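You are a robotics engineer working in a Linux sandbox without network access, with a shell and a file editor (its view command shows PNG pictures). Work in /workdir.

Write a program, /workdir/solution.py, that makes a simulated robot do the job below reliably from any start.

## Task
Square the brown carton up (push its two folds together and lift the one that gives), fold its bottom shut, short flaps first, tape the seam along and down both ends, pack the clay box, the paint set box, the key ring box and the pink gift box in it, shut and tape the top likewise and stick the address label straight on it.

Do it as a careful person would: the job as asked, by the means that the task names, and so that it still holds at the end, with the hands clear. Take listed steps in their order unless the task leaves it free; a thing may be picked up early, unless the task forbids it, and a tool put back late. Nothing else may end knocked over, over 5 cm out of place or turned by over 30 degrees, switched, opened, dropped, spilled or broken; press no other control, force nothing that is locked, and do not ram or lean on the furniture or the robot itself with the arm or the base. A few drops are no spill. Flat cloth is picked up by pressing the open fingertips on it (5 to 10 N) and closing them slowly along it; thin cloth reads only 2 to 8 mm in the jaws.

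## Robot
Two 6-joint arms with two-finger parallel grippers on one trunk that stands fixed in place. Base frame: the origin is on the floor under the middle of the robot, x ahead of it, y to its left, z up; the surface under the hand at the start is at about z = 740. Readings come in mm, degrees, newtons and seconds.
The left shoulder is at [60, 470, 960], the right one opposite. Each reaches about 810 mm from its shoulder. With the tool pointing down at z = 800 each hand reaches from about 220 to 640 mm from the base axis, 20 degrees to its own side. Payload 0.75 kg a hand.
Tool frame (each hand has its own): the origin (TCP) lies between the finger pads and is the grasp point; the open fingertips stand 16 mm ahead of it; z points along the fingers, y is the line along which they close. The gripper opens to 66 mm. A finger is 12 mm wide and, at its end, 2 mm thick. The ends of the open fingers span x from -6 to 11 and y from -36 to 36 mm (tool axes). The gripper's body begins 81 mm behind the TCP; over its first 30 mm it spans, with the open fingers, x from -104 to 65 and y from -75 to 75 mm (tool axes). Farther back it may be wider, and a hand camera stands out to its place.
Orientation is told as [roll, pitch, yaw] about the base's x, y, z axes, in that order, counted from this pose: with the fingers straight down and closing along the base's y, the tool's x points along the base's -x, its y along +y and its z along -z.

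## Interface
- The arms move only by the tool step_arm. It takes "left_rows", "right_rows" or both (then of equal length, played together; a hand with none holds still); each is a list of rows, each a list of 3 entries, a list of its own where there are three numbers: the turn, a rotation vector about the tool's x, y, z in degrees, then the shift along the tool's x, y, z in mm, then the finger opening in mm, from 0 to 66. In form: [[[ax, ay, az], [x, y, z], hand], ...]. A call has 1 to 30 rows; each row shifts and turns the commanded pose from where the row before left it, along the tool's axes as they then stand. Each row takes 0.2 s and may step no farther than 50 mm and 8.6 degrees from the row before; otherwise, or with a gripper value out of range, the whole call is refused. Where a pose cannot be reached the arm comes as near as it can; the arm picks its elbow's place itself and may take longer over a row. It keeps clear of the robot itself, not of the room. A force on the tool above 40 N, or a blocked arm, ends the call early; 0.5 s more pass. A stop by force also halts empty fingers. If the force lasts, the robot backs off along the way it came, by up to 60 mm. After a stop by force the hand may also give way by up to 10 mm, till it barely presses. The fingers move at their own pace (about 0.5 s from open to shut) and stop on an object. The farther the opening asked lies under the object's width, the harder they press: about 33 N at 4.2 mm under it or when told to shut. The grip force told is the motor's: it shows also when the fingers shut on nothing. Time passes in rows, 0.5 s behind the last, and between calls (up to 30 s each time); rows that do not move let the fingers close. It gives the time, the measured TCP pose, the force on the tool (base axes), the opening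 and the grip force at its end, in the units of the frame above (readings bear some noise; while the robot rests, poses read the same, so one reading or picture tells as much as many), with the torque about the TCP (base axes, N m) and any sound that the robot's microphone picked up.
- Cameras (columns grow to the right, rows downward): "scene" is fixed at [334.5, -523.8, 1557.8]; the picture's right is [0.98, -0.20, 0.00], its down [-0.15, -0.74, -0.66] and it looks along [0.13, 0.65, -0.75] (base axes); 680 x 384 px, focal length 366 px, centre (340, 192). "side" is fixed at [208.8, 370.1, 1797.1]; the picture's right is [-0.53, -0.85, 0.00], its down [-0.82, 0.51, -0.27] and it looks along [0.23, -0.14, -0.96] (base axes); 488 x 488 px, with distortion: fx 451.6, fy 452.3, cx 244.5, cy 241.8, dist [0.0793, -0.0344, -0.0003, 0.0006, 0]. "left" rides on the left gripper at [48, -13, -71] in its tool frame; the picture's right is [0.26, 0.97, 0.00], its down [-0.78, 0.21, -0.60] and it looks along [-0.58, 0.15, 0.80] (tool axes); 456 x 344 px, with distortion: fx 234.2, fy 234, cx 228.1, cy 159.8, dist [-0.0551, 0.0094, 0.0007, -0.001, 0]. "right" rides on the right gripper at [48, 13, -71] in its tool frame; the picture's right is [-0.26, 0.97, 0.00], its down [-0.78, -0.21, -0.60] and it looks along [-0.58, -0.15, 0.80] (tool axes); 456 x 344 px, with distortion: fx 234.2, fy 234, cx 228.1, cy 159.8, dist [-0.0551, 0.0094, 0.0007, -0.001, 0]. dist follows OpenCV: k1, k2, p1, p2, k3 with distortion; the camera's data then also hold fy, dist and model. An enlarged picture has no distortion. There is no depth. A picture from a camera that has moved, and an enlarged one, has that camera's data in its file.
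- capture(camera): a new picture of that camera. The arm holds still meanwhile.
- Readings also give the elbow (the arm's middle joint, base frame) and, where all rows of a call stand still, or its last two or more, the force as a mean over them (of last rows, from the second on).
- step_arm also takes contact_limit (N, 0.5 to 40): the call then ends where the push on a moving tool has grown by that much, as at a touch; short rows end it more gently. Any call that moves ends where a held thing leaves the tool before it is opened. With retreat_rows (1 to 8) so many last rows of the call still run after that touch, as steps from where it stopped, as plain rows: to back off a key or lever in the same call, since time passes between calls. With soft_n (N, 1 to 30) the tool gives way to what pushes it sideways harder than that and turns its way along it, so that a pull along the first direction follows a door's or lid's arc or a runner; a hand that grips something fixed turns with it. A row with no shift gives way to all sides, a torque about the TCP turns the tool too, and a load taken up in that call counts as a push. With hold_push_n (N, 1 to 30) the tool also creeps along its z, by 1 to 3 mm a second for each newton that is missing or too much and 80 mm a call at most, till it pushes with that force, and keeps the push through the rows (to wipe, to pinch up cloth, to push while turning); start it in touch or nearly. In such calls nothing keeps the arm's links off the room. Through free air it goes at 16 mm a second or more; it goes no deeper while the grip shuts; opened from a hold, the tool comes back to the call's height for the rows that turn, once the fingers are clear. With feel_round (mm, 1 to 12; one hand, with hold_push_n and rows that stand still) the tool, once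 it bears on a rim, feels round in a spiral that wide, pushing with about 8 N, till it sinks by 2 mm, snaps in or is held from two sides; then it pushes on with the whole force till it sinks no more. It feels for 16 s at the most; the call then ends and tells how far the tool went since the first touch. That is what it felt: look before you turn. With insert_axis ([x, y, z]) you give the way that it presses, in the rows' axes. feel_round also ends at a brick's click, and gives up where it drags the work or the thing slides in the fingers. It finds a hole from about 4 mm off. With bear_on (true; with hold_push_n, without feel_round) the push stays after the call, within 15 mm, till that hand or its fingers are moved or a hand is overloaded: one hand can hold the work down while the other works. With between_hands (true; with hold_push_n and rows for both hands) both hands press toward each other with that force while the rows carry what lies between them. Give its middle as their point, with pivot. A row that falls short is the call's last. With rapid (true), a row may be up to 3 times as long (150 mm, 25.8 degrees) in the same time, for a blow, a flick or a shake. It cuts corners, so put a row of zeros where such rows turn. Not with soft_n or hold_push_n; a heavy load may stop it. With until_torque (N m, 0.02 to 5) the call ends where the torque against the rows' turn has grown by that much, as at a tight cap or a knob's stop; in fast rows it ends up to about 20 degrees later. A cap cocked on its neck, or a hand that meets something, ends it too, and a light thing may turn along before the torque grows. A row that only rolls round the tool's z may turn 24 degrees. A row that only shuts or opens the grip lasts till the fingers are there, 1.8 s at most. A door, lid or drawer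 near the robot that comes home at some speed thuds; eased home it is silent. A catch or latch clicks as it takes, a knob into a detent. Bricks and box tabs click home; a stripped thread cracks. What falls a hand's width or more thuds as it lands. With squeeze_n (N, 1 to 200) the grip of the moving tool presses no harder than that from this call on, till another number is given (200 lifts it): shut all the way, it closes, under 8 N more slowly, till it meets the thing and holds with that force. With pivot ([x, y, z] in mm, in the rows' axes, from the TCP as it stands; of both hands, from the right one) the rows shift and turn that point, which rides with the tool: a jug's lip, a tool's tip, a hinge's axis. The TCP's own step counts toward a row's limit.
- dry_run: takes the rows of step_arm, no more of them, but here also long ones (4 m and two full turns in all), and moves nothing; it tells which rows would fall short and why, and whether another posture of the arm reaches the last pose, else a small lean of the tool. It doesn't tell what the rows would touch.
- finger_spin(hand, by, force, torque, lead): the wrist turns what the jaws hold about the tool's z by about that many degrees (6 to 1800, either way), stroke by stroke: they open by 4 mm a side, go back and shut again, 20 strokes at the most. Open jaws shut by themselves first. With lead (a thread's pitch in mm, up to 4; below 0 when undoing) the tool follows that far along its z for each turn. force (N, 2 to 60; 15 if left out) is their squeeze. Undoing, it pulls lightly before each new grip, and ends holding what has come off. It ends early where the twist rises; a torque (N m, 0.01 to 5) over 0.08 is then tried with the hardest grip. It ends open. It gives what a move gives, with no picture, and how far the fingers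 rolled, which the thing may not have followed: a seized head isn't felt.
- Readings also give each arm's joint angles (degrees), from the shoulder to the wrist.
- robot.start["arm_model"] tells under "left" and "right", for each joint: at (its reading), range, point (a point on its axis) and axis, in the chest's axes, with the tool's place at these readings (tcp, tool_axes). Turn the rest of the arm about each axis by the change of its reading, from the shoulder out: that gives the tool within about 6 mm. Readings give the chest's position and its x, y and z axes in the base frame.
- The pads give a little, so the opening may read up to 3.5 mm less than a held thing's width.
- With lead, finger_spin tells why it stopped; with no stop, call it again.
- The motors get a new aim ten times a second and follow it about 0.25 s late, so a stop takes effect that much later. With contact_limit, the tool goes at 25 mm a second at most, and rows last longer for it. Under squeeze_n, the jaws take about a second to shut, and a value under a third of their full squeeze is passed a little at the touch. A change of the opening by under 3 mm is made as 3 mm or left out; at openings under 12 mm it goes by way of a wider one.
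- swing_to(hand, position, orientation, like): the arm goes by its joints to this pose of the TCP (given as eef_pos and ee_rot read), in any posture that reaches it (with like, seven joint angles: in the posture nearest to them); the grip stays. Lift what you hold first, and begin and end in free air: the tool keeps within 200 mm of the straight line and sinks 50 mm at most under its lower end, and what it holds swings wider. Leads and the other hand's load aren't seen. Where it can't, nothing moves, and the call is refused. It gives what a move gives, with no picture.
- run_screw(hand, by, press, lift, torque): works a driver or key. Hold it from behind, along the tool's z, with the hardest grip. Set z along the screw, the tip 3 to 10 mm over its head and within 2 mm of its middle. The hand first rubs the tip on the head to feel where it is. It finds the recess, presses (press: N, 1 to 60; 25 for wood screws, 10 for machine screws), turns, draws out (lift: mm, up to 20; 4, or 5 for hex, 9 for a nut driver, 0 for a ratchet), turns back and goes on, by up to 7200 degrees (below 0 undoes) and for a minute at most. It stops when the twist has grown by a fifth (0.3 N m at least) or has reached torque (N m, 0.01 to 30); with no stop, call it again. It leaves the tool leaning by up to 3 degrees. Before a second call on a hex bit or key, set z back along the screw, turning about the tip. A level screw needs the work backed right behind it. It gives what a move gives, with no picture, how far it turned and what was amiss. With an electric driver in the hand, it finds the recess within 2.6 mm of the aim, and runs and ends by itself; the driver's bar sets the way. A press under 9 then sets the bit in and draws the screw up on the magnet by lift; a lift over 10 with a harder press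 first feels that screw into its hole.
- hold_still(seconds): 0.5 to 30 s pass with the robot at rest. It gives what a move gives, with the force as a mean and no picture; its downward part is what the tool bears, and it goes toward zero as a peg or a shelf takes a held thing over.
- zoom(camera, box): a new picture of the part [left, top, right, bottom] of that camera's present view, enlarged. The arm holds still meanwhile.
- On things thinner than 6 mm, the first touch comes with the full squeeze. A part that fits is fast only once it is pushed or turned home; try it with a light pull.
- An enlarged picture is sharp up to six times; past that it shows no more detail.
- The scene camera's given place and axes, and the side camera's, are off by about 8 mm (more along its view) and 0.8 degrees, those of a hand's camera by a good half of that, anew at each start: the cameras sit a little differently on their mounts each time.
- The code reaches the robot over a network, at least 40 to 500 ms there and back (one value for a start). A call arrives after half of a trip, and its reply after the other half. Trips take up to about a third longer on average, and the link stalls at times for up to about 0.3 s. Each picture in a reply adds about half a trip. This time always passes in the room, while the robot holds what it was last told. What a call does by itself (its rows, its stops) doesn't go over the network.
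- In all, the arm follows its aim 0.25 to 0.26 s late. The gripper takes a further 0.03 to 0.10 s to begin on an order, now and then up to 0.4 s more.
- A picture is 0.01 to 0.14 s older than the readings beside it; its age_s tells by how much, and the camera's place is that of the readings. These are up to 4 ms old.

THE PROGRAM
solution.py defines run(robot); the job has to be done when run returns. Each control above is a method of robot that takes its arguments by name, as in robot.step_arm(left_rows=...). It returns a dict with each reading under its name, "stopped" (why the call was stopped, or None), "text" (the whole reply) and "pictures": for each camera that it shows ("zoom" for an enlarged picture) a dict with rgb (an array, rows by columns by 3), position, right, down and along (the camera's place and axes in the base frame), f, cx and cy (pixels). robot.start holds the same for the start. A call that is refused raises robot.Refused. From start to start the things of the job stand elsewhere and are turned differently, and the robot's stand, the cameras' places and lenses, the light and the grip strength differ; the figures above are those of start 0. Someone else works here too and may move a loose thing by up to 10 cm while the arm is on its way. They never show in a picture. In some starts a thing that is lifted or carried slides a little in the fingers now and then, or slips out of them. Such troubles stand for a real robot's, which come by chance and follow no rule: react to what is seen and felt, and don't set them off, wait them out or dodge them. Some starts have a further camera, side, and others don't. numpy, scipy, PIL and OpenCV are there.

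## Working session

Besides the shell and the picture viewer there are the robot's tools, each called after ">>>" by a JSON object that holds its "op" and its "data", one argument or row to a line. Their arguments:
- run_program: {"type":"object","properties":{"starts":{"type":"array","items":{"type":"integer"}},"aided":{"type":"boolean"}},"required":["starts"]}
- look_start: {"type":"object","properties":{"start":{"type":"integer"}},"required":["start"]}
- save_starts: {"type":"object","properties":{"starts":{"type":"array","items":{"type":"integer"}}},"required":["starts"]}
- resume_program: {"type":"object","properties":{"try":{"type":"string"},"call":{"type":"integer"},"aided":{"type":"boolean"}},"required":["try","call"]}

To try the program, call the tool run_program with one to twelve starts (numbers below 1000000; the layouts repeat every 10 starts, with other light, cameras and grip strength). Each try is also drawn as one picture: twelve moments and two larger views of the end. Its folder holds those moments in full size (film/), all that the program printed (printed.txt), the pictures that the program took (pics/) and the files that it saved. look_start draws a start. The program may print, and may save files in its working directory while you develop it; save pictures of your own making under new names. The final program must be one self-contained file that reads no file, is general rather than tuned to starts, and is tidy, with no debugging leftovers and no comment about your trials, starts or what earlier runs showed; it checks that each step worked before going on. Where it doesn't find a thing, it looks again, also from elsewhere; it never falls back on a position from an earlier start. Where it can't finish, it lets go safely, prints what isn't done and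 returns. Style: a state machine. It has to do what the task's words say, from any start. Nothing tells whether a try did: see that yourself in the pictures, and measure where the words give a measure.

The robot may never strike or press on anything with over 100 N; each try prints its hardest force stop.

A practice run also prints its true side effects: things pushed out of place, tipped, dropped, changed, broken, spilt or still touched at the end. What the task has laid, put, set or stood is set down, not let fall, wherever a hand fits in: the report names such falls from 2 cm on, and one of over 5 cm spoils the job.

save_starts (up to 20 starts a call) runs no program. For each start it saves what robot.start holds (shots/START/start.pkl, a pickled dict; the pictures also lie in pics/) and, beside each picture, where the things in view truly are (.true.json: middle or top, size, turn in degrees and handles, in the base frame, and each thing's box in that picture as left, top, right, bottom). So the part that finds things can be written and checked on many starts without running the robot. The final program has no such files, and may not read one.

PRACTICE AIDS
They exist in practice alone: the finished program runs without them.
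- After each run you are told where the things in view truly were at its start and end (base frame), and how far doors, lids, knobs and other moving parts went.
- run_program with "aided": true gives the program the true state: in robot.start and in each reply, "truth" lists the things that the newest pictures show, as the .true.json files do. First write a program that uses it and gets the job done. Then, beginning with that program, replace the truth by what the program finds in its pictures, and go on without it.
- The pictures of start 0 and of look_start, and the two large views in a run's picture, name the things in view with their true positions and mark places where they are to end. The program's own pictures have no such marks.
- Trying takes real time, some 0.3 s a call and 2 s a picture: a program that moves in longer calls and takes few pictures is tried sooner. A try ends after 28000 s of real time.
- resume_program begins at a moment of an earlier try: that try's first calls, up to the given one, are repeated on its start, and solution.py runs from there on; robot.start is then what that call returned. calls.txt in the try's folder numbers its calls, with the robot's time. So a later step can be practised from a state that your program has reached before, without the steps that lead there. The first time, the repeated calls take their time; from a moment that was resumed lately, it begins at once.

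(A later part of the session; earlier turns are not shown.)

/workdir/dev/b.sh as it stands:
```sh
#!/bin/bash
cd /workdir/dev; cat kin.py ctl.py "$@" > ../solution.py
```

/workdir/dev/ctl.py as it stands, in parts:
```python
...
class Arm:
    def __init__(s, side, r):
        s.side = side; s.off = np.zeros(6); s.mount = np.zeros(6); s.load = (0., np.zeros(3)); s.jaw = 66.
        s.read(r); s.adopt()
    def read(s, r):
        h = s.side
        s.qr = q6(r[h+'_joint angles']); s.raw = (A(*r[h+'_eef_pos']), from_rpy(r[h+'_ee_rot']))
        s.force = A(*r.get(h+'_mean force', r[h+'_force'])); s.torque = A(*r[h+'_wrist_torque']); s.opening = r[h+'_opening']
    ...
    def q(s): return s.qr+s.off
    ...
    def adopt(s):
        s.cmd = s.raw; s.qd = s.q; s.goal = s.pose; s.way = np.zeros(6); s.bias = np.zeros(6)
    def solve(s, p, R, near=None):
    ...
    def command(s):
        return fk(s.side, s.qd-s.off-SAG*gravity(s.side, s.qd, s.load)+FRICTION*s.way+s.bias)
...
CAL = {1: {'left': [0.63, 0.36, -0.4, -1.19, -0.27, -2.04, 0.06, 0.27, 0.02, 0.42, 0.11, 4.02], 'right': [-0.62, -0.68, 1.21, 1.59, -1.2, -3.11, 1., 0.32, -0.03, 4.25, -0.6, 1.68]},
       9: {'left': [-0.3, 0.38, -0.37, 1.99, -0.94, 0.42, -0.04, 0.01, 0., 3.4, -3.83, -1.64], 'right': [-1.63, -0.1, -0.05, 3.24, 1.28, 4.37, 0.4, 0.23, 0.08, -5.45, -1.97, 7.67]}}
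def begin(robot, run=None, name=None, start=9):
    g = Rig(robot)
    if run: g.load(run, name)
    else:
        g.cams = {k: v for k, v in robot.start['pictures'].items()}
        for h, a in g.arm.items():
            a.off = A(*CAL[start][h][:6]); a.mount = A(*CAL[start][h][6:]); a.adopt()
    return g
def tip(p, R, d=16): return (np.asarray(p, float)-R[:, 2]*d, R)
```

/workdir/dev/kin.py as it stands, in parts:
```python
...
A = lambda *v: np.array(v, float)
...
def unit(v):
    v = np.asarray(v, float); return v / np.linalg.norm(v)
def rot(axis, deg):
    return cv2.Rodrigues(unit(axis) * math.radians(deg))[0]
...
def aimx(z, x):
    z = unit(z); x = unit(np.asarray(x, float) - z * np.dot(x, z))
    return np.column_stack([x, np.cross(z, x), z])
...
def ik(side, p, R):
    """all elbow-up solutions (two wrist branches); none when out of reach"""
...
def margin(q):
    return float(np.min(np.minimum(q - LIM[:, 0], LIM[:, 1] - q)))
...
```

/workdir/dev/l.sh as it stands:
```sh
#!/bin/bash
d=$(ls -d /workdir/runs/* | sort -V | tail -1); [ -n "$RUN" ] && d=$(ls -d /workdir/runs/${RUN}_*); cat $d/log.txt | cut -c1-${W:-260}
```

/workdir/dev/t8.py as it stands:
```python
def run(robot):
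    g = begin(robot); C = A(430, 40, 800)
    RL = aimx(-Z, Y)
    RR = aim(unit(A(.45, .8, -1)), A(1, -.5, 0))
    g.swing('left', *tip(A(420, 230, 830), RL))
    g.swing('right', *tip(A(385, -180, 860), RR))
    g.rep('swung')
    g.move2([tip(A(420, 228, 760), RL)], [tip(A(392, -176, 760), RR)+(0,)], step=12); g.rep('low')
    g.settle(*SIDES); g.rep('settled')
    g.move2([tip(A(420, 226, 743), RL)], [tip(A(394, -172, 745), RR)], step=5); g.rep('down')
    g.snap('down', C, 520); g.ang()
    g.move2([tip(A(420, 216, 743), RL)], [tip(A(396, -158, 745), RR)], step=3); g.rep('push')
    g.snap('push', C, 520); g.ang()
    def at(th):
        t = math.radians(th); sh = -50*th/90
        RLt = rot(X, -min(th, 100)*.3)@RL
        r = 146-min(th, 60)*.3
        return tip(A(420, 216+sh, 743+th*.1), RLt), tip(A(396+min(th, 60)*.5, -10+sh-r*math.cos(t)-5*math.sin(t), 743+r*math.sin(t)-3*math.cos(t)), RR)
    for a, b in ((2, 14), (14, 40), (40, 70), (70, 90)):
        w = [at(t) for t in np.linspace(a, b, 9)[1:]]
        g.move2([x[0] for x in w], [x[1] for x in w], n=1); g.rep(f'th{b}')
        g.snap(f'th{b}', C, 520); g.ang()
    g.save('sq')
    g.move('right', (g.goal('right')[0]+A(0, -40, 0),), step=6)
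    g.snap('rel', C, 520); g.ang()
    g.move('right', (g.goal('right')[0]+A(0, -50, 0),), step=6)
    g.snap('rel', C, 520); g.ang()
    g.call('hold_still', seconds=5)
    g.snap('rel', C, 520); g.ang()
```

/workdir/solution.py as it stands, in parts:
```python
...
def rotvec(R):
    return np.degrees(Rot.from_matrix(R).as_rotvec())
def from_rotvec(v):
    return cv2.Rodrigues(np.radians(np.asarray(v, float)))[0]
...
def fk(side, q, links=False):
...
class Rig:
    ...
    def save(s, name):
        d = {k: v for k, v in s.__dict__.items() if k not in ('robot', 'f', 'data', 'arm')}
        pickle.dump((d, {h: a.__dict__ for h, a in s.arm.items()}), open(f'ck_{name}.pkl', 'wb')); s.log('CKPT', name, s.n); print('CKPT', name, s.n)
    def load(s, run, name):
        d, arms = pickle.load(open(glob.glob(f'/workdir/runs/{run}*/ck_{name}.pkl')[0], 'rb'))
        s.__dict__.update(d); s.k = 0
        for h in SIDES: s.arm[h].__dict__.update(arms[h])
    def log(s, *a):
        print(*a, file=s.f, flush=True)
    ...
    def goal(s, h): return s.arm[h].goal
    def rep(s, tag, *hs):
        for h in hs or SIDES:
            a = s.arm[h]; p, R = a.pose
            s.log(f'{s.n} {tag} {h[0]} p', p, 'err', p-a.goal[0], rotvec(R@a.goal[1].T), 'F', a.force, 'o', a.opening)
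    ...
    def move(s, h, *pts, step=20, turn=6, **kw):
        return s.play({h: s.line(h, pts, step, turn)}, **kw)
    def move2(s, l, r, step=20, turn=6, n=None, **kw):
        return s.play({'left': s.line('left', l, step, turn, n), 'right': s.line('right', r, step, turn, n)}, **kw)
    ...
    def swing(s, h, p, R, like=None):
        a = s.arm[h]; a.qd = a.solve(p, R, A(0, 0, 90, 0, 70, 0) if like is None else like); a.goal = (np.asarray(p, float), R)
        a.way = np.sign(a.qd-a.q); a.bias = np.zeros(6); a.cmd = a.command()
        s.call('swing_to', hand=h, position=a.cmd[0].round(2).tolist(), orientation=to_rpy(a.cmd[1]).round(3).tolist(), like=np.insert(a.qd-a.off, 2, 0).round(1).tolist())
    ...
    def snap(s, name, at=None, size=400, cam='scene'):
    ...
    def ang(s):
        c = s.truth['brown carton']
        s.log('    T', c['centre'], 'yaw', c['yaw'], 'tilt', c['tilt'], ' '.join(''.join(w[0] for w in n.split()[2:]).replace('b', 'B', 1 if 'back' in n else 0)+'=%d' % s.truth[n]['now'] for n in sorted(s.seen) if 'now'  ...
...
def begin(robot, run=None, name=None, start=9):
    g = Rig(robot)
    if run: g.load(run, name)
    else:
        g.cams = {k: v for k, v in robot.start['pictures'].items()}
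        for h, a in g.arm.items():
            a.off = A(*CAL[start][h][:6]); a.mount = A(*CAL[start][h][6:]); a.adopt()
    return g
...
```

>>> {"op": "run_program", "data": {
  "starts": [9],
  "aided": true
}}

```text
start 9: the program ran to its end; ended at 33 s after 23 calls; force stops 1, the hardest at 45 N; side effects: none; picture: runs/014_start9/film.png
truly, at the start (base frame, mm): brown carton middle [430.0, 100.0, 742.0], turned -90.0 degrees; clay box middle [344.0, 476.0, 765.0], turned 67.0 degrees; brown carton inside top [385.0, 100.0, 818.0], turned -90.0 degrees; paint set box middle [415.0, 441.0, 763.0], turned 60.0 degrees; key ring box middle [487.0, 406.0, 761.0], turned 70.0 degrees; pink gift box middle [559.0, 371.0, 767.0], turned 57.0 degrees; address label middle [469.0, -250.0, 815.0], turned -90.0 degrees; brown carton back bottom flap middle [341.0, -50.0, 751.0], turned to 0.0 degrees (shut 90.0, open 0.0); brown carton back wall middle [430.0, -50.0, 751.0], turned to 178.0 degrees (shut 90.0, open 0.0); brown carton front bottom flap middle [341.0, 100.0, 742.0], turned to 0.0 degrees (shut 90.0, open 0.0); brown carton left bottom flap middle [345.0, 135.0, 748.0], turned to 0.0 degrees (shut 90.0, open 0.0); order ware board middle [449.0, 419.0, 744.0], turned 64.0 degrees; brown carton left wall middle [430.0, 135.0, 748.0], turned to 2.0 degrees (shut 90.0, open 0.0); door lever middle [89.0, 671.0, 1021.0], turned to -0.0 degrees (shut 0.0, open 40.0); brown carton back top flap middle [519.0, -50.0, 751.0], turned to 0.0 degrees (shut 90.0, open 0.0); brown carton front top flap middle [519.0, 100.0, 742.0], turned to 0.0 degrees (shut 90.0, open 0.0)
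truly, at the end (base frame, mm): brown carton middle [430.0, 100.0, 742.0], turned -90.0 degrees; clay box middle [344.0, 476.0, 765.0], turned 67.0 degrees; brown carton inside top [385.0, 100.0, 818.0], turned -90.0 degrees; paint set box middle [415.0, 441.0, 763.0], turned 60.0 degrees; key ring box middle [487.0, 406.0, 761.0], turned 70.0 degrees; pink gift box middle [559.0, 371.0, 767.0], turned 57.0 degrees; address label middle [469.0, -250.0, 815.0], turned -90.0 degrees; brown carton left wall middle [430.0, 135.0, 748.0], turned to 2.0 degrees (shut 90.0, open 0.0); brown carton left bottom flap middle [345.0, 135.0, 748.0], turned to 0.0 degrees (shut 90.0, open 0.0); brown carton left top flap middle [515.0, 135.0, 748.0], turned to 0.0 degrees (shut 90.0, open 0.0); brown carton front bottom flap middle [341.0, 100.0, 742.0], turned to 0.0 degrees (shut 90.0, open 0.0); brown carton front top flap middle [519.0, 100.0, 742.0], turned to 0.0 degrees (shut 90.0, open 0.0); label feeder middle [495.0, -250.0, 777.0], turned -90.0 degrees; brown carton back wall middle [430.0, -50.0, 751.0], turned to 178.0 degrees (shut 90.0, open 0.0); brown carton right top flap middle [515.0, -85.0, 744.0], turned to -0.0 degrees (shut 90.0, open 0.0); brown carton back bottom flap middle [341.0, -50.0, 751.0], turned to 0.0 degrees (shut 90.0, open 0.0)
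truly, parts that move: brown carton back bottom flap turns from 90 (shut) to 0 (open) degrees: 0 at the start, 0 to 0 on the way, 0 at the end; brown carton back wall turns from 90 (shut) to 0 (open) degrees: 178 at the start, 178 to 178 on the way, 178 at the end; brown carton front bottom flap turns from 90 (shut) to 0 (open) degrees: 0 at the start, 0 to 0 on the way, 0 at the end; brown carton left bottom flap turns from 90 (shut) to 0 (open) degrees: 0 at the start, 0 to 0 on the way, 0 at the end; brown carton left wall turns from 90 (shut) to 0 (open) degrees: 2 at the start, 2 to 2 on the way, 2 at the end; door lever turns from 0 (shut) to 40 (open) degrees: -0 at the start, -0 to -0 on the way, -0 at the end; brown carton back top flap turns from 90 (shut) to 0 (open) degrees: 0 at the start, 0 to 0 on the way, 0 at the end; brown carton front top flap turns from 90 (shut) to 0 (open) degrees: 0 at the start, 0 to 0 on the way, 0 at the end
CKPT sq 17
```

```bash
cd /workdir/dev; ./l.sh; python3 mos.py 3 420 '../runs/014*/s00[1-6]*.jpg'
```

```text
2 swung l p [420.7 229.8 845.7] err [ 0.7 -0.2 -0.3] [ 0.  -0.2 -0.2] F [-2.6  2.1  2.2] o 65.9
2 swung r p [ 379.3 -187.8  872.2] err [-0.4  1.6  0.4] [0.2 0.1 0.3] F [ 7.7  4.3 -2.6] o 65.9
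3 low l p [420.3 228.5 777.2] err [0.3 0.5 1.2] [ 0.1 -0.2  0.1] F [ 0.6 -0.4  2.9] o 65.9
3 low r p [ 385.6 -185.9  771.6] err [-1.1 -0.5 -0.2] [-0.1 -0.2  0.3] F [-5.4 -3.2  8.5] o 0.0
5 settled l p [420.4 228.5 775.3] err [ 0.4  0.5 -0.7] [ 0.1 -0.1  0.1] F [-5.   3.3  2.6] o 65.9
5 settled r p [ 387.1 -184.8  772. ] err [0.4 0.6 0.2] [ 0.1 -0.  -0. ] F [-5.6 -3.5  3.5] o 0.0
  STOPPED 6 stopped in row 4 (right hand): the force on the tool passed its limit at 45 N (the readings are from after the stop); the commanded pose is now the measured one
  NOTE 6 stops so far: 1, the hardest at 45 N
6 down l p [419.6 228.1 759.8] err [0. 0. 0.] [0. 0. 0.] F [ 1.4 -0.7 -3. ] o 65.9
6 down r p [ 392.4 -181.5  771.7] err [0. 0. 0.] [0. 0. 0.] F [-2.  -0.2  3.5] o 0.0
    T [430.0, 100.0, 742.0] yaw -90.0 tilt 0 Bbf=0 Btf=0 Bw=178 fbf=0 ftf=0 lbf=0 ltf=0 lw=2
  NOTE 8 stops so far: 1, the hardest at 45 N
8 push l p [423.9 214.9 767.3] err [ 3.9 -1.1  8.3] [-0.4 -0.8  0.2] F [-5.4  3.8  0.8] o 65.9
8 push r p [ 403.  -170.6  771.8] err [12.3 -3.2 15. ] [ 0.8 -2.5 -0.2] F [-15.  -13.7  23.9] o 0.0
    T [430.0, 100.0, 742.0] yaw -90.0 tilt 0 Bbf=0 Btf=0 Bw=178 fbf=0 ftf=0 lbf=0 ltf=0 lw=2
  NOTE 10 stops so far: 1, the hardest at 45 N
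10 th14 l p [424.5 207.5 770. ] err [ 4.5 -1.9  9.6] [-0.5 -1.1 -0.4] F [ 8.5 -4.9 -5.5] o 65.9
10 th14 r p [ 400.1 -163.8  791.6] err [2.4 2.2 5.4] [ 0.6 -0.8  0.1] F [ 0.   0.4 -7.5] o 0.0
    T [430.0, 100.0, 742.0] yaw -90.0 tilt 0 Bbf=0 Btf=0 Bw=178 fbf=0 ftf=0 lbf=0 ltf=0 lw=2
  NOTE 12 stops so far: 1, the hardest at 45 N
12 th40 l p [424.  193.5 773.3] err [ 4.  -3.7 10.6] [-0.5 -1.1 -0.4] F [ 6.1 -4.1 -4.6] o 65.9
12 th40 r p [ 414.6 -148.1  844.8] err [ 3.9 -0.6  6.2] [ 0.4 -0.9  0.1] F [ 2.9  1.6 -5.7] o 0.0
    T [430.0, 100.0, 742.0] yaw -90.0 tilt 0 Bbf=0 Btf=0 Bw=178 fbf=0 ftf=0 lbf=0 ltf=0 lw=2
  NOTE 14 stops so far: 1, the hardest at 45 N
14 th70 l p [424.9 179.3 776.5] err [ 4.9 -3.5 11.5] [-0.7 -1.4 -0.2] F [ 5.6 -4.1 -3. ] o 65.9
14 th70 r p [ 423.  -106.8  881.9] err [ 2.3 -0.   7.9] [ 0.8 -0.8 -0.1] F [-4.7 -5.2  1.8] o 0.0
    T [430.0, 100.0, 742.0] yaw -90.0 tilt 0 Bbf=0 Btf=0 Bw=178 fbf=0 ftf=0 lbf=0 ltf=0 lw=2
  NOTE 16 stops so far: 1, the hardest at 45 N
16 th90 l p [424.3 171.2 776.4] err [ 4.3 -2.1 10.2] [-0.2 -1.2 -0.2] F [-0.4  0.   3.5] o 65.9
16 th90 r p [424.4 -75.3 887.6] err [ 3.7 -0.9  4.8] [ 0.3 -0.7 -0.3] F [-6.9 -6.4  1.9] o 0.0
    T [430.0, 100.0, 742.0] yaw -90.0 tilt 0 Bbf=0 Btf=0 Bw=178 fbf=0 ftf=0 lbf=0 ltf=0 lw=2
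CKPT sq 17
  NOTE 18 stops so far: 1, the hardest at 45 N
    T [430.0, 100.0, 742.0] yaw -90.0 tilt 0 Bbf=0 Btf=0 Bw=178 fbf=0 ftf=0 lbf=0 ltf=0 lw=2
  NOTE 20 stops so far: 1, the hardest at 45 N
    T [430.0, 100.0, 742.0] yaw -90.0 tilt 0 Bbf=0 Btf=0 Bw=178 fbf=0 ftf=0 lbf=0 ltf=0 lw=2
  NOTE 22 stops so far: 1, the hardest at 45 N
    T [430.0, 100.0, 742.0] yaw -90.0 tilt 0 Bbf=0 Btf=0 Bw=178 fbf=0 ftf=0 lbf=0 ltf=0 lw=2
/workdir/runs/014_start9 6 (630, 1260, 3)
```

View /workdir/pics/m.png

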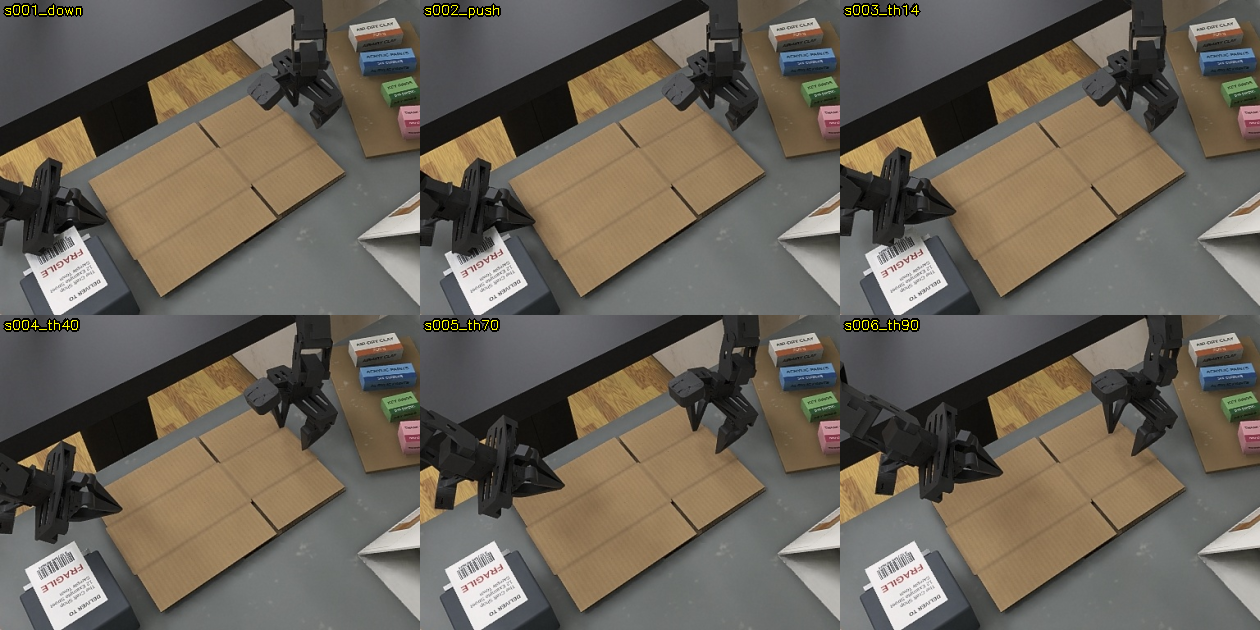

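```bash
cd /workdir/dev; cat > geo.py <<'EOF'
def lattice(lo, hi, step=14):
    ax = [np.linspace(a, b, max(2, int((b-a)/step)+2)) for a, b in zip(lo, hi)]
    P = np.stack(np.meshgrid(*ax), -1).reshape(-1, 3)
    return P[((P == lo) | (P == hi)).sum(1) >= 2]
def finger_cloud():
    out = []
    for z in (16, 8, 0, -10, -20, -32, -45, -58, -72):
        t = min(1, (16-z)/62)
        for x in np.linspace(-6-20*t, 6+28*t, 3):
            out += [(x, 0, z), (x, 2+27*t, z)]
    return np.array(out)
FINGER = finger_cloud()
BODY = np.vstack([lattice((-30, -76, -100), (22, 76, -72)), lattice((-104, -27, -135), (-30, 27, -88)), lattice((38, -25, -87), (62, 25, -61)),
                  lattice((-35, -35, -225), (38, 35, -100), 22)])
def hand_cloud(jaw):
    f = FINGER+Y*jaw/2
    return np.vstack([f, f*A(1, -1, 1), BODY])
class Block:
    def __init__(s, centre, size, R=np.eye(3)):
        s.c = np.asarray(centre, float); s.half = np.asarray(size, float)/2; s.R = R
    def distance(s, P):
        d = np.abs((P-s.c)@s.R)-s.half
        return np.linalg.norm(np.maximum(d, 0), axis=-1)+np.minimum(d.max(-1), 0)
def clearance(p, R, jaw, blocks, skip=0):
    P = hand_cloud(jaw); P = P[P[:, 2] <= 16-skip]@R.T+p
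    return min(b.distance(P).min() for b in blocks)
TABLE = Block((1000, 0, 700), (1440, 1600, 80))
STAND = Block((0, 0, 435), (400, 1400, 800))
EOF
sed -i 's/ctl.py/ctl.py geo.py/' b.sh; cat > s1.py <<'EOF'
for f in ('kin','ctl','geo'): exec(open(f+'.py').read())
obs=[Block((495,-250,777),(120,120,76)),Block((469,-250,815),(114,76,2)),STAND]
res=[]
for a in range(15,60,5):
  for b in range(0,70,5):
    d=unit(A(math.tan(math.radians(b)),math.tan(math.radians(a)),-1))
    for roll in range(0,360,15):
      R=aimx(d,Z)@rot(Z,roll); p,_=tip(A(392,-172,743),R)
      qs=[q for q in ik('right',p,R) if margin(q)>8 and abs(q[3])<120]
      if not qs: continue
      P=hand_cloud(0); P=P[(P[:,2]<10)&(P[:,2]>-25)]@R.T+p-A(392,-172,743)
      ramp=np.degrees(np.arctan2(P[:,1]-5,P[:,2])).max()
      res.append((clearance(p,R,0,obs),clearance(p,R,0,[TABLE],30),ramp,a,b,roll,qs[0]))
for r in sorted([r for r in res if r[2]<-8 and r[1]>8],key=lambda r:-r[0])[:25]: print(np.round(r[:6]),r[6])
EOF
python3 s1.py
```

```text
[ 23.   9. -11.  35.  35. 225.] [ 40.3  31.7 131.7  -7.  -28.1  47.8]
[ 20.  11. -12.  35.  30. 225.] [ 37.8  30.9 130.  -21.3 -24.   55.1]
[ 20.   9.  -8.  35.  35. 210.] [ 40.3  31.7 131.7  -7.  -28.1  32.8]
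[ 15.   8. -15.  40.  30. 225.] [ 35.   32.4 130.7 -29.9 -30.1  56.7]
[ 14.  12. -11.  35.  25. 225.] [ 35.6  30.6 128.1 -38.9 -21.3  65.8]
[13. 10. -8. 35. 40. 30.] [  43.1   32.9  132.9    4.3  -33.3 -151.4]
[ 12.   9.  -9.  40.  30. 120.] [ 35.   32.4 130.7 -29.9 -30.1 -48.3]
[ 11.  11.  -9.  35.  30. 135.] [ 37.8  30.9 130.  -21.3 -24.  -34.9]
[ 10.   9. -14.  40.  25. 225.] [ 32.8  32.1 128.7 -43.8 -28.1  64.1]
[ 10.  14. -11.  35.  25. 240.] [ 35.6  30.6 128.1 -38.9 -21.3  80.8]
[  9.  15. -14.  35.  20. 240.] [ 33.6  30.7 125.8 -58.6 -20.6  93.4]
[  8.  19.  -9.  30.  15. 240.] [ 34.3  30.  122.   92.3  16.  -59.1]
[  7.   8. -12.  40.  30. 135.] [ 35.   32.4 130.7 -29.9 -30.1 -33.3]
[  7.   9. -15.  40.  30. 240.] [ 35.   32.4 130.7 -29.9 -30.1  71.7]
[  5.   8. -11.  40.  30. 210.] [ 35.   32.4 130.7 -29.9 -30.1  41.7]
[  5.  14. -10.  35.  20. 225.] [ 33.6  30.7 125.8 -58.6 -20.6  78.4]
[  5.  10.  -8.  40.  30. 315.] [ 35.   32.4 130.7 -29.9 -30.1 146.7]
[  5.  11. -19.  40.  25. 240.] [ 32.8  32.1 128.7 -43.8 -28.1  79.1]
[  4.  11. -11.  40.  20. 135.] [ 31.   32.2 126.5 -58.2 -27.5 -17.8]
[  4.  22.  -9.  30.  10. 255.] [ 32.6  30.7 119.2  75.1  20.3 -35.2]
[  3.  12. -18.  40.  20. 240.] [ 31.   32.2 126.5 -58.2 -27.5  87.2]
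[  3.   9. -11.  40.  25. 135.] [ 32.8  32.1 128.7 -43.8 -28.1 -25.9]
[  3.  11.  -9.  40.  25. 120.] [ 32.8  32.1 128.7 -43.8 -28.1 -40.9]
[  3.  16. -12.  35.  15. 240.] [ 31.8  31.1 123.3 102.9  21.9 -75.2]
[  2.  19. -15.  35.  10. 255.] [ 30.2  31.8 120.5  87.9  24.8 -52.4]
```

```bash
cd /workdir/dev; sed -i 's/RR = aim(unit(A(.45, .8, -1)), A(1, -.5, 0))/RR = aimx(unit(A(.577,.7,-1)), Z)@rot(Z,225)/; s/g.swing(.right., \*tip(A(385, -180, 860), RR))/g.swing("right", *tip(A(385, -180, 790), RR), like=A(38,31,130,-21,-24,55))/' t8.py; sed -i "s/g = begin(robot); C = A(430, 40, 800)/g = begin(robot); C = A(430, 40, 800); RR = aimx(unit(A(.577,.7,-1)), Z)@rot(Z,225); g.swing('right', *tip(A(400, -170, 880), RR), like=A(38,31,130,-21,-24,55))/" t8.py
python3 - <<'EOF'
for f in ('kin','ctl','geo'): exec(open(f+'.py').read())
RR = aimx(unit(A(.577,.7,-1)), Z)@rot(Z,225)
for p in (A(400,-170,880),A(385,-180,790),A(392,-172,745),A(420,-140,840),A(426,-100,870),A(426,-65,871)): print(ik('right',*tip(p,RR)))
EOF
```

```text
[array([ 37.2,   7.2, 127.3,  65.6,   9.8, -30.2]), array([  37.2,    7.2,  127.3, -114.4,   -9.8,  149.8])]
[array([  37.4,   20.6,  133.4,  150.1,   17.8, -116.1]), array([ 37.4,  20.6, 133.4, -29.9, -17.8,  63.9])]
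[array([  37.8,   30.5,  130.1,  158.4,   23.6, -124.5]), array([ 37.8,  30.5, 130.1, -21.6, -23.6,  55.5])]
[array([ 39.2,  17.9, 121.3,  96.4,   7.6, -59.9]), array([ 39.2,  17.9, 121.3, -83.6,  -7.6, 120.1])]
[array([ 43.3,  18. , 113. ,  34.7,   8.5,   5.3]), array([  43.3,   18. ,  113. , -145.3,   -8.5, -174.7])]
[array([ 47. ,  21.5, 106.8,  14.2,   9.8,  28.4]), array([  47. ,   21.5,  106.8, -165.8,   -9.8, -151.6])]
```

```bash
cd /workdir/dev; cat > t8.py <<'EOF'
def run(robot):
    g = begin(robot); C = A(430, 40, 800)
    RL = aimx(-Z, Y)
    RR = aimx(unit(A(.577,.7,-1)), Z)@rot(Z,225)
    RH = aimx(unit(A(.45,1,-.35)), Z)@rot(Z,200)
    dv = rotvec(RH@RR.T)
    g.swing('left', *tip(A(420, 230, 830), RL))
    g.swing('right', *tip(A(385, -150, 870), RH), like=A(38,31,130,-21,-24,55))
    g.move2([tip(A(420, 228, 760), RL)], [tip(A(385, -168, 800), RR)+(0,), tip(A(392, -172, 760), RR)], step=12); g.rep('low')
    g.move2([tip(A(420, 226, 743), RL)], [tip(A(392, -172, 744), RR)], step=5); g.rep('down')
    g.snap('down', C, 520); g.ang()
    g.move2([tip(A(420, 214, 743), RL)], [tip(A(394, -158, 744), RR)], step=3); g.rep('push')
    g.snap('push', C, 520); g.ang()
    def at(th):
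        t = math.radians(th); sh = -50*th/90
        RLt = rot(X, -min(th, 100)*.3)@RL
        r = 146-min(th, 60)*.3
        return tip(A(420, 214+sh, 743+th*.1), RLt), tip(A(394+min(th, 60)*.5, -10+sh-r*math.cos(t)-5*math.sin(t), 743+r*math.sin(t)-3*math.cos(t)), from_rotvec(dv*min(1, th/60))@RR)
    for a, b in ((2, 14), (14, 40), (40, 70), (70, 90)):
        w = [at(t) for t in np.linspace(a, b, 9)[1:]]
        g.move2([x[0] for x in w], [x[1] for x in w], n=1); g.rep(f'th{b}'); g.log(g.arm['right'].q, g.arm['right'].qd)
        g.snap(f'th{b}', C, 520); g.ang()
    g.save('sq')
    g.move('right', (g.goal('right')[0]+A(0, -40, 0),), step=6)
    g.snap('rel', C, 520); g.ang()
    g.move('right', (g.goal('right')[0]+A(0, -50, 10),), step=6)
    g.snap('rel', C, 520); g.ang()
    g.call('hold_still', seconds=5)
    g.snap('rel', C, 520); g.ang()
EOF
./b.sh t8.py
cat > dry.py <<'EOF'
"""kinematic dry run of solution.py with a perfect fake robot"""
import sys,pickle,os,shutil
os.makedirs('/tmp/dry',exist_ok=True); os.chdir('/tmp/dry'); open('log.txt','w')
exec(open('/workdir/solution.py').read())
st=pickle.load(open(f'/workdir/shots/{sys.argv[1] if len(sys.argv)>1 else 9}/start.pkl','rb'))
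st['truth']=sum([json.load(open(f))['things'] for f in glob.glob(f'/workdir/shots/{sys.argv[1] if len(sys.argv)>1 else 9}/pics/*.true.json')],[])
class Fake: start=st
def call(s,name,**kw):
    s.n+=1; s.seen=[]
    if name in('step_arm','swing_to'):
        for h,a in s.arm.items():
            a.qr=a.qd-a.off; a.raw=fk(h,a.qr)
            if h+'_rows' in kw or kw.get('hand')==h: print(s.n,name,h,len(kw.get(h+'_rows',[])),a.qd.round(0),a.goal[0])
    return dict(st,pictures={k:st['pictures']['scene'] for k in ('zoom','scene','left','right','side')})
Rig.call=call; Rig.ang=lambda s:0
run(Fake)
EOF
python3 dry.py
```

```text
1 swing_to left 0 [ 34.  25.  98.  -0.  57. -56.] [420. 230. 846.]
2 swing_to right 0 [ 29.  22. 137. -44. -56.  35.] [ 378.7 -163.9  874.9]
3 step_arm left 12 [ 34.  33. 100.  -0.  47. -56.] [420. 228. 776.]
3 step_arm right 12 [ 38.  28. 131. -24. -21.  58.] [ 385.2 -180.3  771.9]
4 step_arm left 4 [ 34.  35. 100.  -0.  45. -56.] [420. 226. 759.]
4 step_arm right 4 [ 38.  31. 130. -21. -24.  55.] [ 385.2 -180.3  755.9]
6 step_arm left 5 [ 35.  36.  98.  -0.  46. -55.] [420. 214. 759.]
6 step_arm right 5 [ 40.  31. 128. -20. -22.  55.] [ 387.2 -166.3  755.9]
8 step_arm left 8 [ 35.  35.  99.   5.  43. -59.] [420.  207.4 760.4]
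8 step_arm right 8 [ 37.  29. 131. -25. -30.  50.] [ 393.7 -166.3  784.7]
10 step_arm left 8 [ 33.  35. 101.  16.  39. -69.] [420.  195.1 762.7]
10 step_arm right 8 [ 33.  27. 130. -36. -43.  43.] [ 406.8 -150.4  834.1]
12 step_arm left 8 [ 31.  34. 103.  32.  35. -84.] [420.  180.8 764.9]
12 step_arm right 8 [ 34.  29. 124. -42. -50.  39.] [ 417.7 -111.3  867.1]
14 step_arm left 8 [ 30.  35. 105.  44.  34. -96.] [420.  171.3 766.3]
14 step_arm right 8 [ 38.  29. 120. -38. -46.  40.] [417.7 -78.9 875.9]
CKPT sq 15
16 step_arm right 7 [ 32.  27. 125. -43. -50.  40.] [ 417.7 -118.9  875.9]
18 step_arm right 9 [ 25.  23. 130. -52. -53.  42.] [ 417.7 -168.9  885.9]
```

>>> {"op": "run_program", "data": {
  "starts": [9],
  "aided": true
}}

```text
start 9: the program ran to its end; ended at 33 s after 21 calls; force stops 1, the hardest at 40 N; side effects: none; picture: runs/015_start9/film.png
truly, at the start (base frame, mm): brown carton middle [430.0, 100.0, 742.0], turned -90.0 degrees; clay box middle [344.0, 476.0, 765.0], turned 67.0 degrees; brown carton inside top [385.0, 100.0, 818.0], turned -90.0 degrees; paint set box middle [415.0, 441.0, 763.0], turned 60.0 degrees; key ring box middle [487.0, 406.0, 761.0], turned 70.0 degrees; pink gift box middle [559.0, 371.0, 767.0], turned 57.0 degrees; address label middle [469.0, -250.0, 815.0], turned -90.0 degrees; brown carton back bottom flap middle [341.0, -50.0, 751.0], turned to 0.0 degrees (shut 90.0, open 0.0); brown carton back wall middle [430.0, -50.0, 751.0], turned to 178.0 degrees (shut 90.0, open 0.0); brown carton front bottom flap middle [341.0, 100.0, 742.0], turned to 0.0 degrees (shut 90.0, open 0.0); brown carton left bottom flap middle [345.0, 135.0, 748.0], turned to 0.0 degrees (shut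 90.0, open 0.0); order ware board middle [449.0, 419.0, 744.0], turned 64.0 degrees; brown carton left wall middle [430.0, 135.0, 748.0], turned to 2.0 degrees (shut 90.0, open 0.0); door lever middle [89.0, 671.0, 1021.0], turned to -0.0 degrees (shut 0.0, open 40.0); brown carton back top flap middle [519.0, -50.0, 751.0], turned to 0.0 degrees (shut 90.0, open 0.0); brown carton front top flap middle [519.0, 100.0, 742.0], turned to 0.0 degrees (shut 90.0, open 0.0)
truly, at the end (base frame, mm): brown carton middle [432.0, 105.0, 742.0], turned -91.0 degrees; clay box middle [344.0, 476.0, 765.0], turned 67.0 degrees; brown carton inside top [388.0, 106.0, 818.0], turned -91.0 degrees; paint set box middle [415.0, 441.0, 763.0], turned 60.0 degrees; key ring box middle [487.0, 406.0, 761.0], turned 70.0 degrees; pink gift box middle [559.0, 371.0, 767.0], turned 57.0 degrees; address label middle [469.0, -250.0, 815.0], turned -90.0 degrees; brown carton left wall middle [433.0, 140.0, 748.0], turned to 2.0 degrees (shut 90.0, open 0.0); brown carton left bottom flap middle [348.0, 142.0, 748.0], turned to 0.0 degrees (shut 90.0, open 0.0); brown carton front bottom flap middle [343.0, 107.0, 742.0], turned to 0.0 degrees (shut 90.0, open 0.0); brown carton left top flap middle [518.0, 138.0, 748.0], turned to 0.0 degrees (shut 90.0, open 0.0); brown carton front top flap middle [521.0, 103.0, 742.0], turned to 0.0 degrees (shut 90.0, open 0.0); label feeder middle [495.0, -250.0, 777.0], turned -90.0 degrees; brown carton back wall middle [429.0, -45.0, 751.0], turned to 178.0 degrees (shut 90.0, open 0.0); brown carton right top flap middle [513.0, -82.0, 744.0], turned to -0.0 degrees (shut 90.0, open 0.0); brown carton back bottom flap middle [340.0, -43.0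, 751.0], turned to 0.0 degrees (shut 90.0, open 0.0)
truly, parts that move: brown carton back bottom flap turns from 90 (shut) to 0 (open) degrees: 0 at the start, 0 to 0 on the way, 0 at the end; brown carton back wall turns from 90 (shut) to 0 (open) degrees: 178 at the start, 178 to 178 on the way, 178 at the end; brown carton front bottom flap turns from 90 (shut) to 0 (open) degrees: 0 at the start, 0 to 0 on the way, 0 at the end; brown carton left bottom flap turns from 90 (shut) to 0 (open) degrees: 0 at the start, 0 to 0 on the way, 0 at the end; brown carton left wall turns from 90 (shut) to 0 (open) degrees: 2 at the start, 2 to 2 on the way, 2 at the end; door lever turns from 0 (shut) to 40 (open) degrees: -0 at the start, -0 to -0 on the way, -0 at the end; brown carton back top flap turns from 90 (shut) to 0 (open) degrees: 0 at the start, 0 to 0 on the way, 0 at the end; brown carton front top flap turns from 90 (shut) to 0 (open) degrees: 0 at the start, 0 to 0 on the way, 0 at the end
CKPT sq 15
```

```bash
cd /workdir/dev; ./l.sh; python3 mos.py 3 420 's0*.jpg'
```

```text
3 low l p [419.2 229.5 776. ] err [-0.8  1.5  0. ] [ 0.2 -0.2  0. ] F [ 0.8 -0.5  2.9] o 65.9
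3 low r p [ 383.8 -179.6  769.9] err [-1.3  0.7 -2. ] [-0.3  0.1  0.1] F [-3.7 -2.6  6.1] o 0.0
4 down l p [419.  227.9 758.6] err [-1.   1.9 -0.4] [ 0.3  0.1 -0.1] F [-5.3  3.3  3.6] o 65.9
4 down r p [ 384.4 -180.   757. ] err [-0.7  0.3  1.2] [ 0.  -0.2  0. ] F [-9.9 -8.7 14.9] o 0.0
    T [430.0, 100.0, 742.0] yaw -90.0 tilt 0 Bbf=0 Btf=0 Bw=178 fbf=0 ftf=0 lbf=0 ltf=0 lw=2
  STOPPED 6 stopped in row 5 (right hand): the force on the tool passed its limit at 40 N (the readings are from after the stop); the commanded pose is now the measured one
  NOTE 6 stops so far: 1, the hardest at 40 N
6 push l p [421.1 216.2 759.2] err [0. 0. 0.] [0. 0. 0.] F [-1.5  0.7  0.7] o 65.9
6 push r p [ 389.3 -174.9  759.8] err [0. 0. 0.] [0. 0. 0.] F [-0.2  0.1  0.8] o 0.0
    T [431.0, 106.0, 742.0] yaw -91.0 tilt 0 Bbf=0 Btf=0 Bw=178 fbf=0 ftf=0 lbf=0 ltf=0 lw=2
  NOTE 8 stops so far: 1, the hardest at 40 N
8 th14 l p [422.4 204.5 767.2] err [ 2.4 -2.9  6.9] [-0.4 -1.  -0.3] F [ 3.9 -2.9 -4.7] o 65.9
8 th14 r p [ 395.3 -163.9  787.8] err [1.6 2.5 3. ] [ 0.1 -0.6  0.3] F [ 5.3  4.8 -7.5] o 0.0
[ 37.1  28.4 130.2 -25.  -30.   50.2] [ 36.9  28.6 130.6 -25.  -30.2  50.5]
    T [432.0, 105.0, 742.0] yaw -91.0 tilt 0 Bbf=0 Btf=0 Bw=178 fbf=0 ftf=0 lbf=0 ltf=0 lw=2
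  NOTE 10 stops so far: 1, the hardest at 40 N
10 th40 l p [424.2 192.3 770. ] err [ 4.2 -2.8  7.3] [-0.6 -1.1 -0.2] F [ 6.2 -5.3 -6. ] o 65.9
10 th40 r p [ 406.5 -148.1  838.1] err [-0.3  2.3  4. ] [ 0.2 -0.6  0.2] F [-4.  -1.4  2.8] o 0.0
[ 33.3  26.2 130.2 -35.5 -43.   43.1] [ 33.   26.7 130.3 -35.7 -43.1  43.4]
    T [432.0, 105.0, 742.0] yaw -91.0 tilt 0 Bbf=0 Btf=0 Bw=178 fbf=0 ftf=0 lbf=0 ltf=0 lw=2
  NOTE 12 stops so far: 1, the hardest at 40 N
12 th70 l p [423.5 177.5 773.3] err [ 3.5 -3.4  8.4] [-0.6 -1.1 -0.1] F [ 6.6 -4.5 -3.9] o 65.9
12 th70 r p [ 418.  -112.5  870.7] err [ 0.2 -1.2  3.6] [ 0.1 -0.3  0.1] F [ 0.1 -1.1 -6.4] o 0.0
[ 33.3  28.2 124.  -42.  -50.1  38.9] [ 33.5  28.8 123.8 -41.5 -50.1  38.7]
    T [432.0, 105.0, 742.0] yaw -91.0 tilt 0 Bbf=0 Btf=0 Bw=178 fbf=0 ftf=0 lbf=0 ltf=0 lw=2
  NOTE 14 stops so far: 1, the hardest at 40 N
14 th90 l p [424.1 168.4 774.3] err [ 4.1 -2.9  8. ] [-0.3 -1.2 -0.3] F [ 1.6 -1.5  3.4] o 65.9
14 th90 r p [418.3 -78.6 878.2] err [0.6 0.3 2.4] [ 0.  -0.5  0.3] F [-4.7 -4.6  3. ] o 0.0
[ 37.8  28.9 119.5 -38.9 -45.8  39.7] [ 37.9  29.1 119.6 -38.5 -45.8  39.8]
    T [432.0, 105.0, 742.0] yaw -91.0 tilt 0 Bbf=0 Btf=0 Bw=178 fbf=0 ftf=0 lbf=0 ltf=0 lw=2
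CKPT sq 15
  NOTE 16 stops so far: 1, the hardest at 40 N
    T [432.0, 105.0, 742.0] yaw -91.0 tilt 0 Bbf=0 Btf=0 Bw=178 fbf=0 ftf=0 lbf=0 ltf=0 lw=2
  NOTE 18 stops so far: 1, the hardest at 40 N
    T [432.0, 105.0, 742.0] yaw -91.0 tilt 0 Bbf=0 Btf=0 Bw=178 fbf=0 ftf=0 lbf=0 ltf=0 lw=2
  NOTE 20 stops so far: 1, the hardest at 40 N
    T [432.0, 105.0, 742.0] yaw -91.0 tilt 0 Bbf=0 Btf=0 Bw=178 fbf=0 ftf=0 lbf=0 ltf=0 lw=2
/workdir/runs/015_start9 9 (945, 1260, 3)
```

View /workdir/pics/m.png

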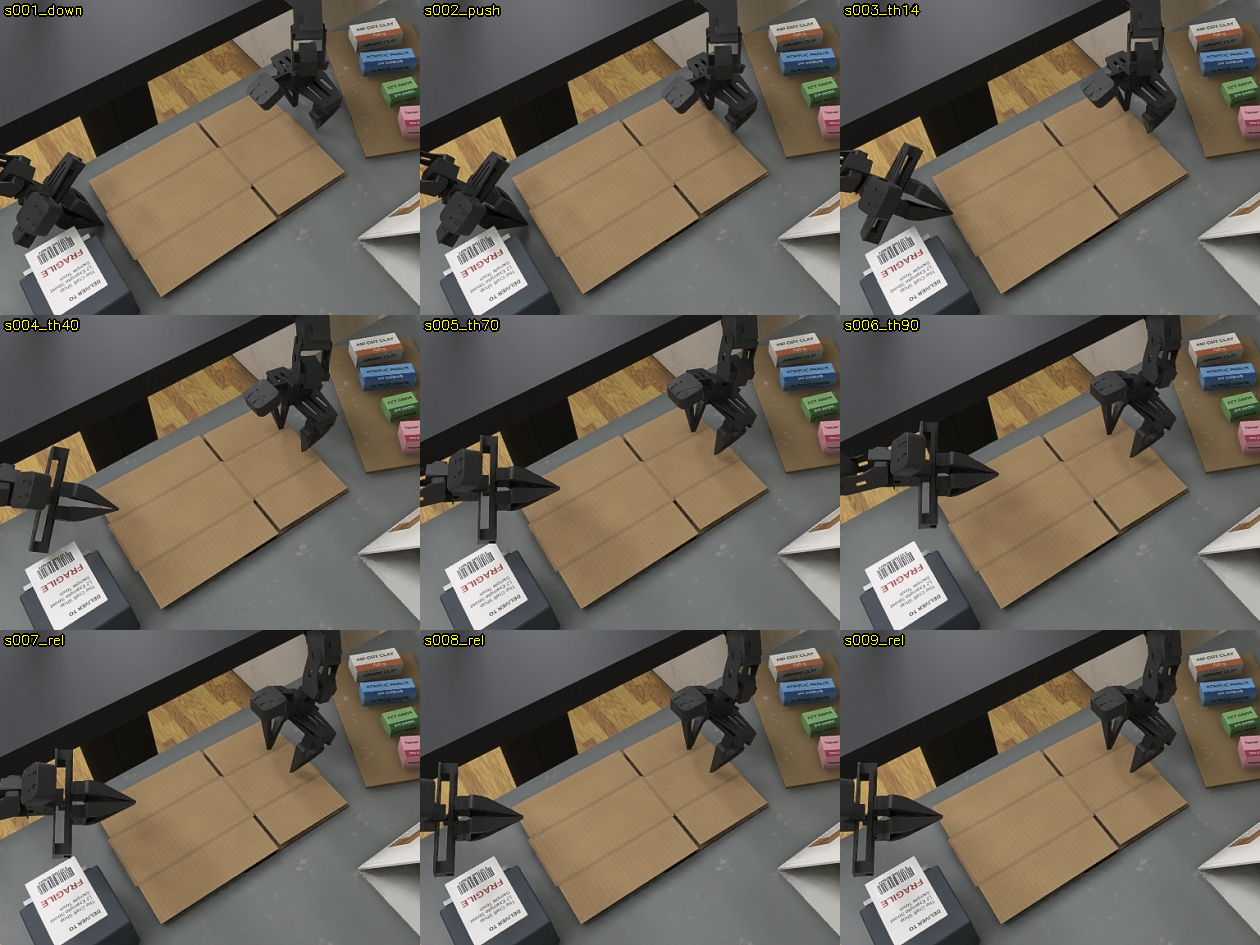

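```bash
cd /workdir/dev; python3 - <<'EOF'
s=open('ctl.py').read()
s=s.replace("s.read(r); s.adopt()\n","s.read(r); s.adopt(); s.cmd = s.raw\n")
s=s.replace("s.cmd = s.raw; s.qd = s.q; s.goal = s.pose; s.way = np.zeros(6); s.bias = np.zeros(6)","s.qd = s.q; s.goal = s.pose; s.way = np.zeros(6); s.bias = np.zeros(6); s.cmd = s.command()")
s=s.replace("a.mount = A(*CAL[start][h][6:]); a.adopt()","a.mount = A(*CAL[start][h][6:]); a.adopt(); a.cmd = a.raw")
open('ctl.py','w').write(s)
s=open('t8.py').read()
s=s.replace("tip(A(392, -172, 744), RR)","tip(A(392, -172, 748), RR)").replace("tip(A(394, -158, 744), RR)","tip(A(394, -156, 748), RR)").replace("743+r*math.sin(t)-3*math.cos(t)","746+r*math.sin(t)-3*math.cos(t)").replace("r = 146-","r = 144-")
s=s.replace("tip(A(420, 226, 743), RL)","tip(A(420, 226, 744), RL)").replace("tip(A(420, 214, 743), RL)","tip(A(420, 212, 744), RL)").replace("214+sh, 743+","212+sh, 744+")
open('t8.py','w').write(s)
EOF
./b.sh t8.py
```

```text
(no output)
```

>>> {"op": "run_program", "data": {
  "starts": [9],
  "aided": true
}}

```text
start 9: the program ran to its end; ended at 33 s after 21 calls; force stops 0; side effects: carton left bottom is still touched; picture: runs/016_start9/film.png
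truly, at the start (base frame, mm): brown carton middle [430.0, 100.0, 742.0], turned -90.0 degrees; clay box middle [344.0, 476.0, 765.0], turned 67.0 degrees; brown carton inside top [385.0, 100.0, 818.0], turned -90.0 degrees; paint set box middle [415.0, 441.0, 763.0], turned 60.0 degrees; key ring box middle [487.0, 406.0, 761.0], turned 70.0 degrees; pink gift box middle [559.0, 371.0, 767.0], turned 57.0 degrees; address label middle [469.0, -250.0, 815.0], turned -90.0 degrees; brown carton back bottom flap middle [341.0, -50.0, 751.0], turned to 0.0 degrees (shut 90.0, open 0.0); brown carton back wall middle [430.0, -50.0, 751.0], turned to 178.0 degrees (shut 90.0, open 0.0); brown carton front bottom flap middle [341.0, 100.0, 742.0], turned to 0.0 degrees (shut 90.0, open 0.0); brown carton left bottom flap middle [345.0, 135.0, 748.0], turned to 0.0 degrees (shut 90.0, open 0.0); order ware board middle [449.0, 419.0, 744.0], turned 64.0 degrees; brown carton left wall middle [430.0, 135.0, 748.0], turned to 2.0 degrees (shut 90.0, open 0.0); door lever middle [89.0, 671.0, 1021.0], turned to -0.0 degrees (shut 0.0, open 40.0); brown carton back top flap middle [519.0, -50.0, 751.0], turned to 0.0 degrees (shut 90.0, open 0.0); brown carton front top flap middle [519.0, 100.0, 742.0], turned to 0.0 degrees (shut 90.0, open 0.0)
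truly, at the end (base frame, mm): brown carton middle [452.0, 95.0, 742.0], turned -87.0 degrees; clay box middle [344.0, 476.0, 765.0], turned 67.0 degrees; brown carton inside top [408.0, 93.0, 819.0], turned -87.0 degrees; paint set box middle [415.0, 441.0, 763.0], turned 60.0 degrees; key ring box middle [487.0, 406.0, 761.0], turned 70.0 degrees; pink gift box middle [559.0, 371.0, 767.0], turned 57.0 degrees; address label middle [469.0, -250.0, 815.0], turned -90.0 degrees; brown carton left wall middle [450.0, 130.0, 748.0], turned to 2.0 degrees (shut 90.0, open 0.0); brown carton left bottom flap middle [366.0, 126.0, 748.0], turned to 0.4 degrees (shut 90.0, open 0.0); brown carton front bottom flap middle [363.0, 90.0, 742.0], turned to -0.0 degrees (shut 90.0, open 0.0); brown carton left top flap middle [535.0, 134.0, 748.0], turned to 0.0 degrees (shut 90.0, open 0.0); brown carton front top flap middle [541.0, 99.0, 742.0], turned to 0.0 degrees (shut 90.0, open 0.0); label feeder middle [495.0, -250.0, 777.0], turned -90.0 degrees; brown carton back bottom flap middle [371.0, -59.0, 751.0], turned to 0.2 degrees (shut 90.0, open 0.0); brown carton back wall middle [460.0, -55.0, 751.0], turned to 178.0 degrees (shut 90.0, open 0.0); brown carton back top flap middle [548.0, -50.0, 751.0], turned to 0.2 degrees (shut 90.0, open 0.0)
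truly, parts that move: brown carton back bottom flap turns from 90 (shut) to 0 (open) degrees: 0 at the start, 0 to 0.2 on the way, 0.2 at the end; brown carton back wall turns from 90 (shut) to 0 (open) degrees: 178 at the start, 178 to 178 on the way, 178 at the end; brown carton front bottom flap turns from 90 (shut) to 0 (open) degrees: 0 at the start, 0 to 0 on the way, -0 at the end; brown carton left bottom flap turns from 90 (shut) to 0 (open) degrees: 0 at the start, 0 to 0.4 on the way, 0.4 at the end; brown carton left wall turns from 90 (shut) to 0 (open) degrees: 2 at the start, 2 to 2 on the way, 2 at the end; door lever turns from 0 (shut) to 40 (open) degrees: -0 at the start, -0 to -0 on the way, -0 at the end; brown carton back top flap turns from 90 (shut) to 0 (open) degrees: 0 at the start, 0 to 0.2 on the way, 0.2 at the end; brown carton front top flap turns from 90 (shut) to 0 (open) degrees: 0 at the start, 0 to 0 on the way, 0 at the end
CKPT sq 15
```

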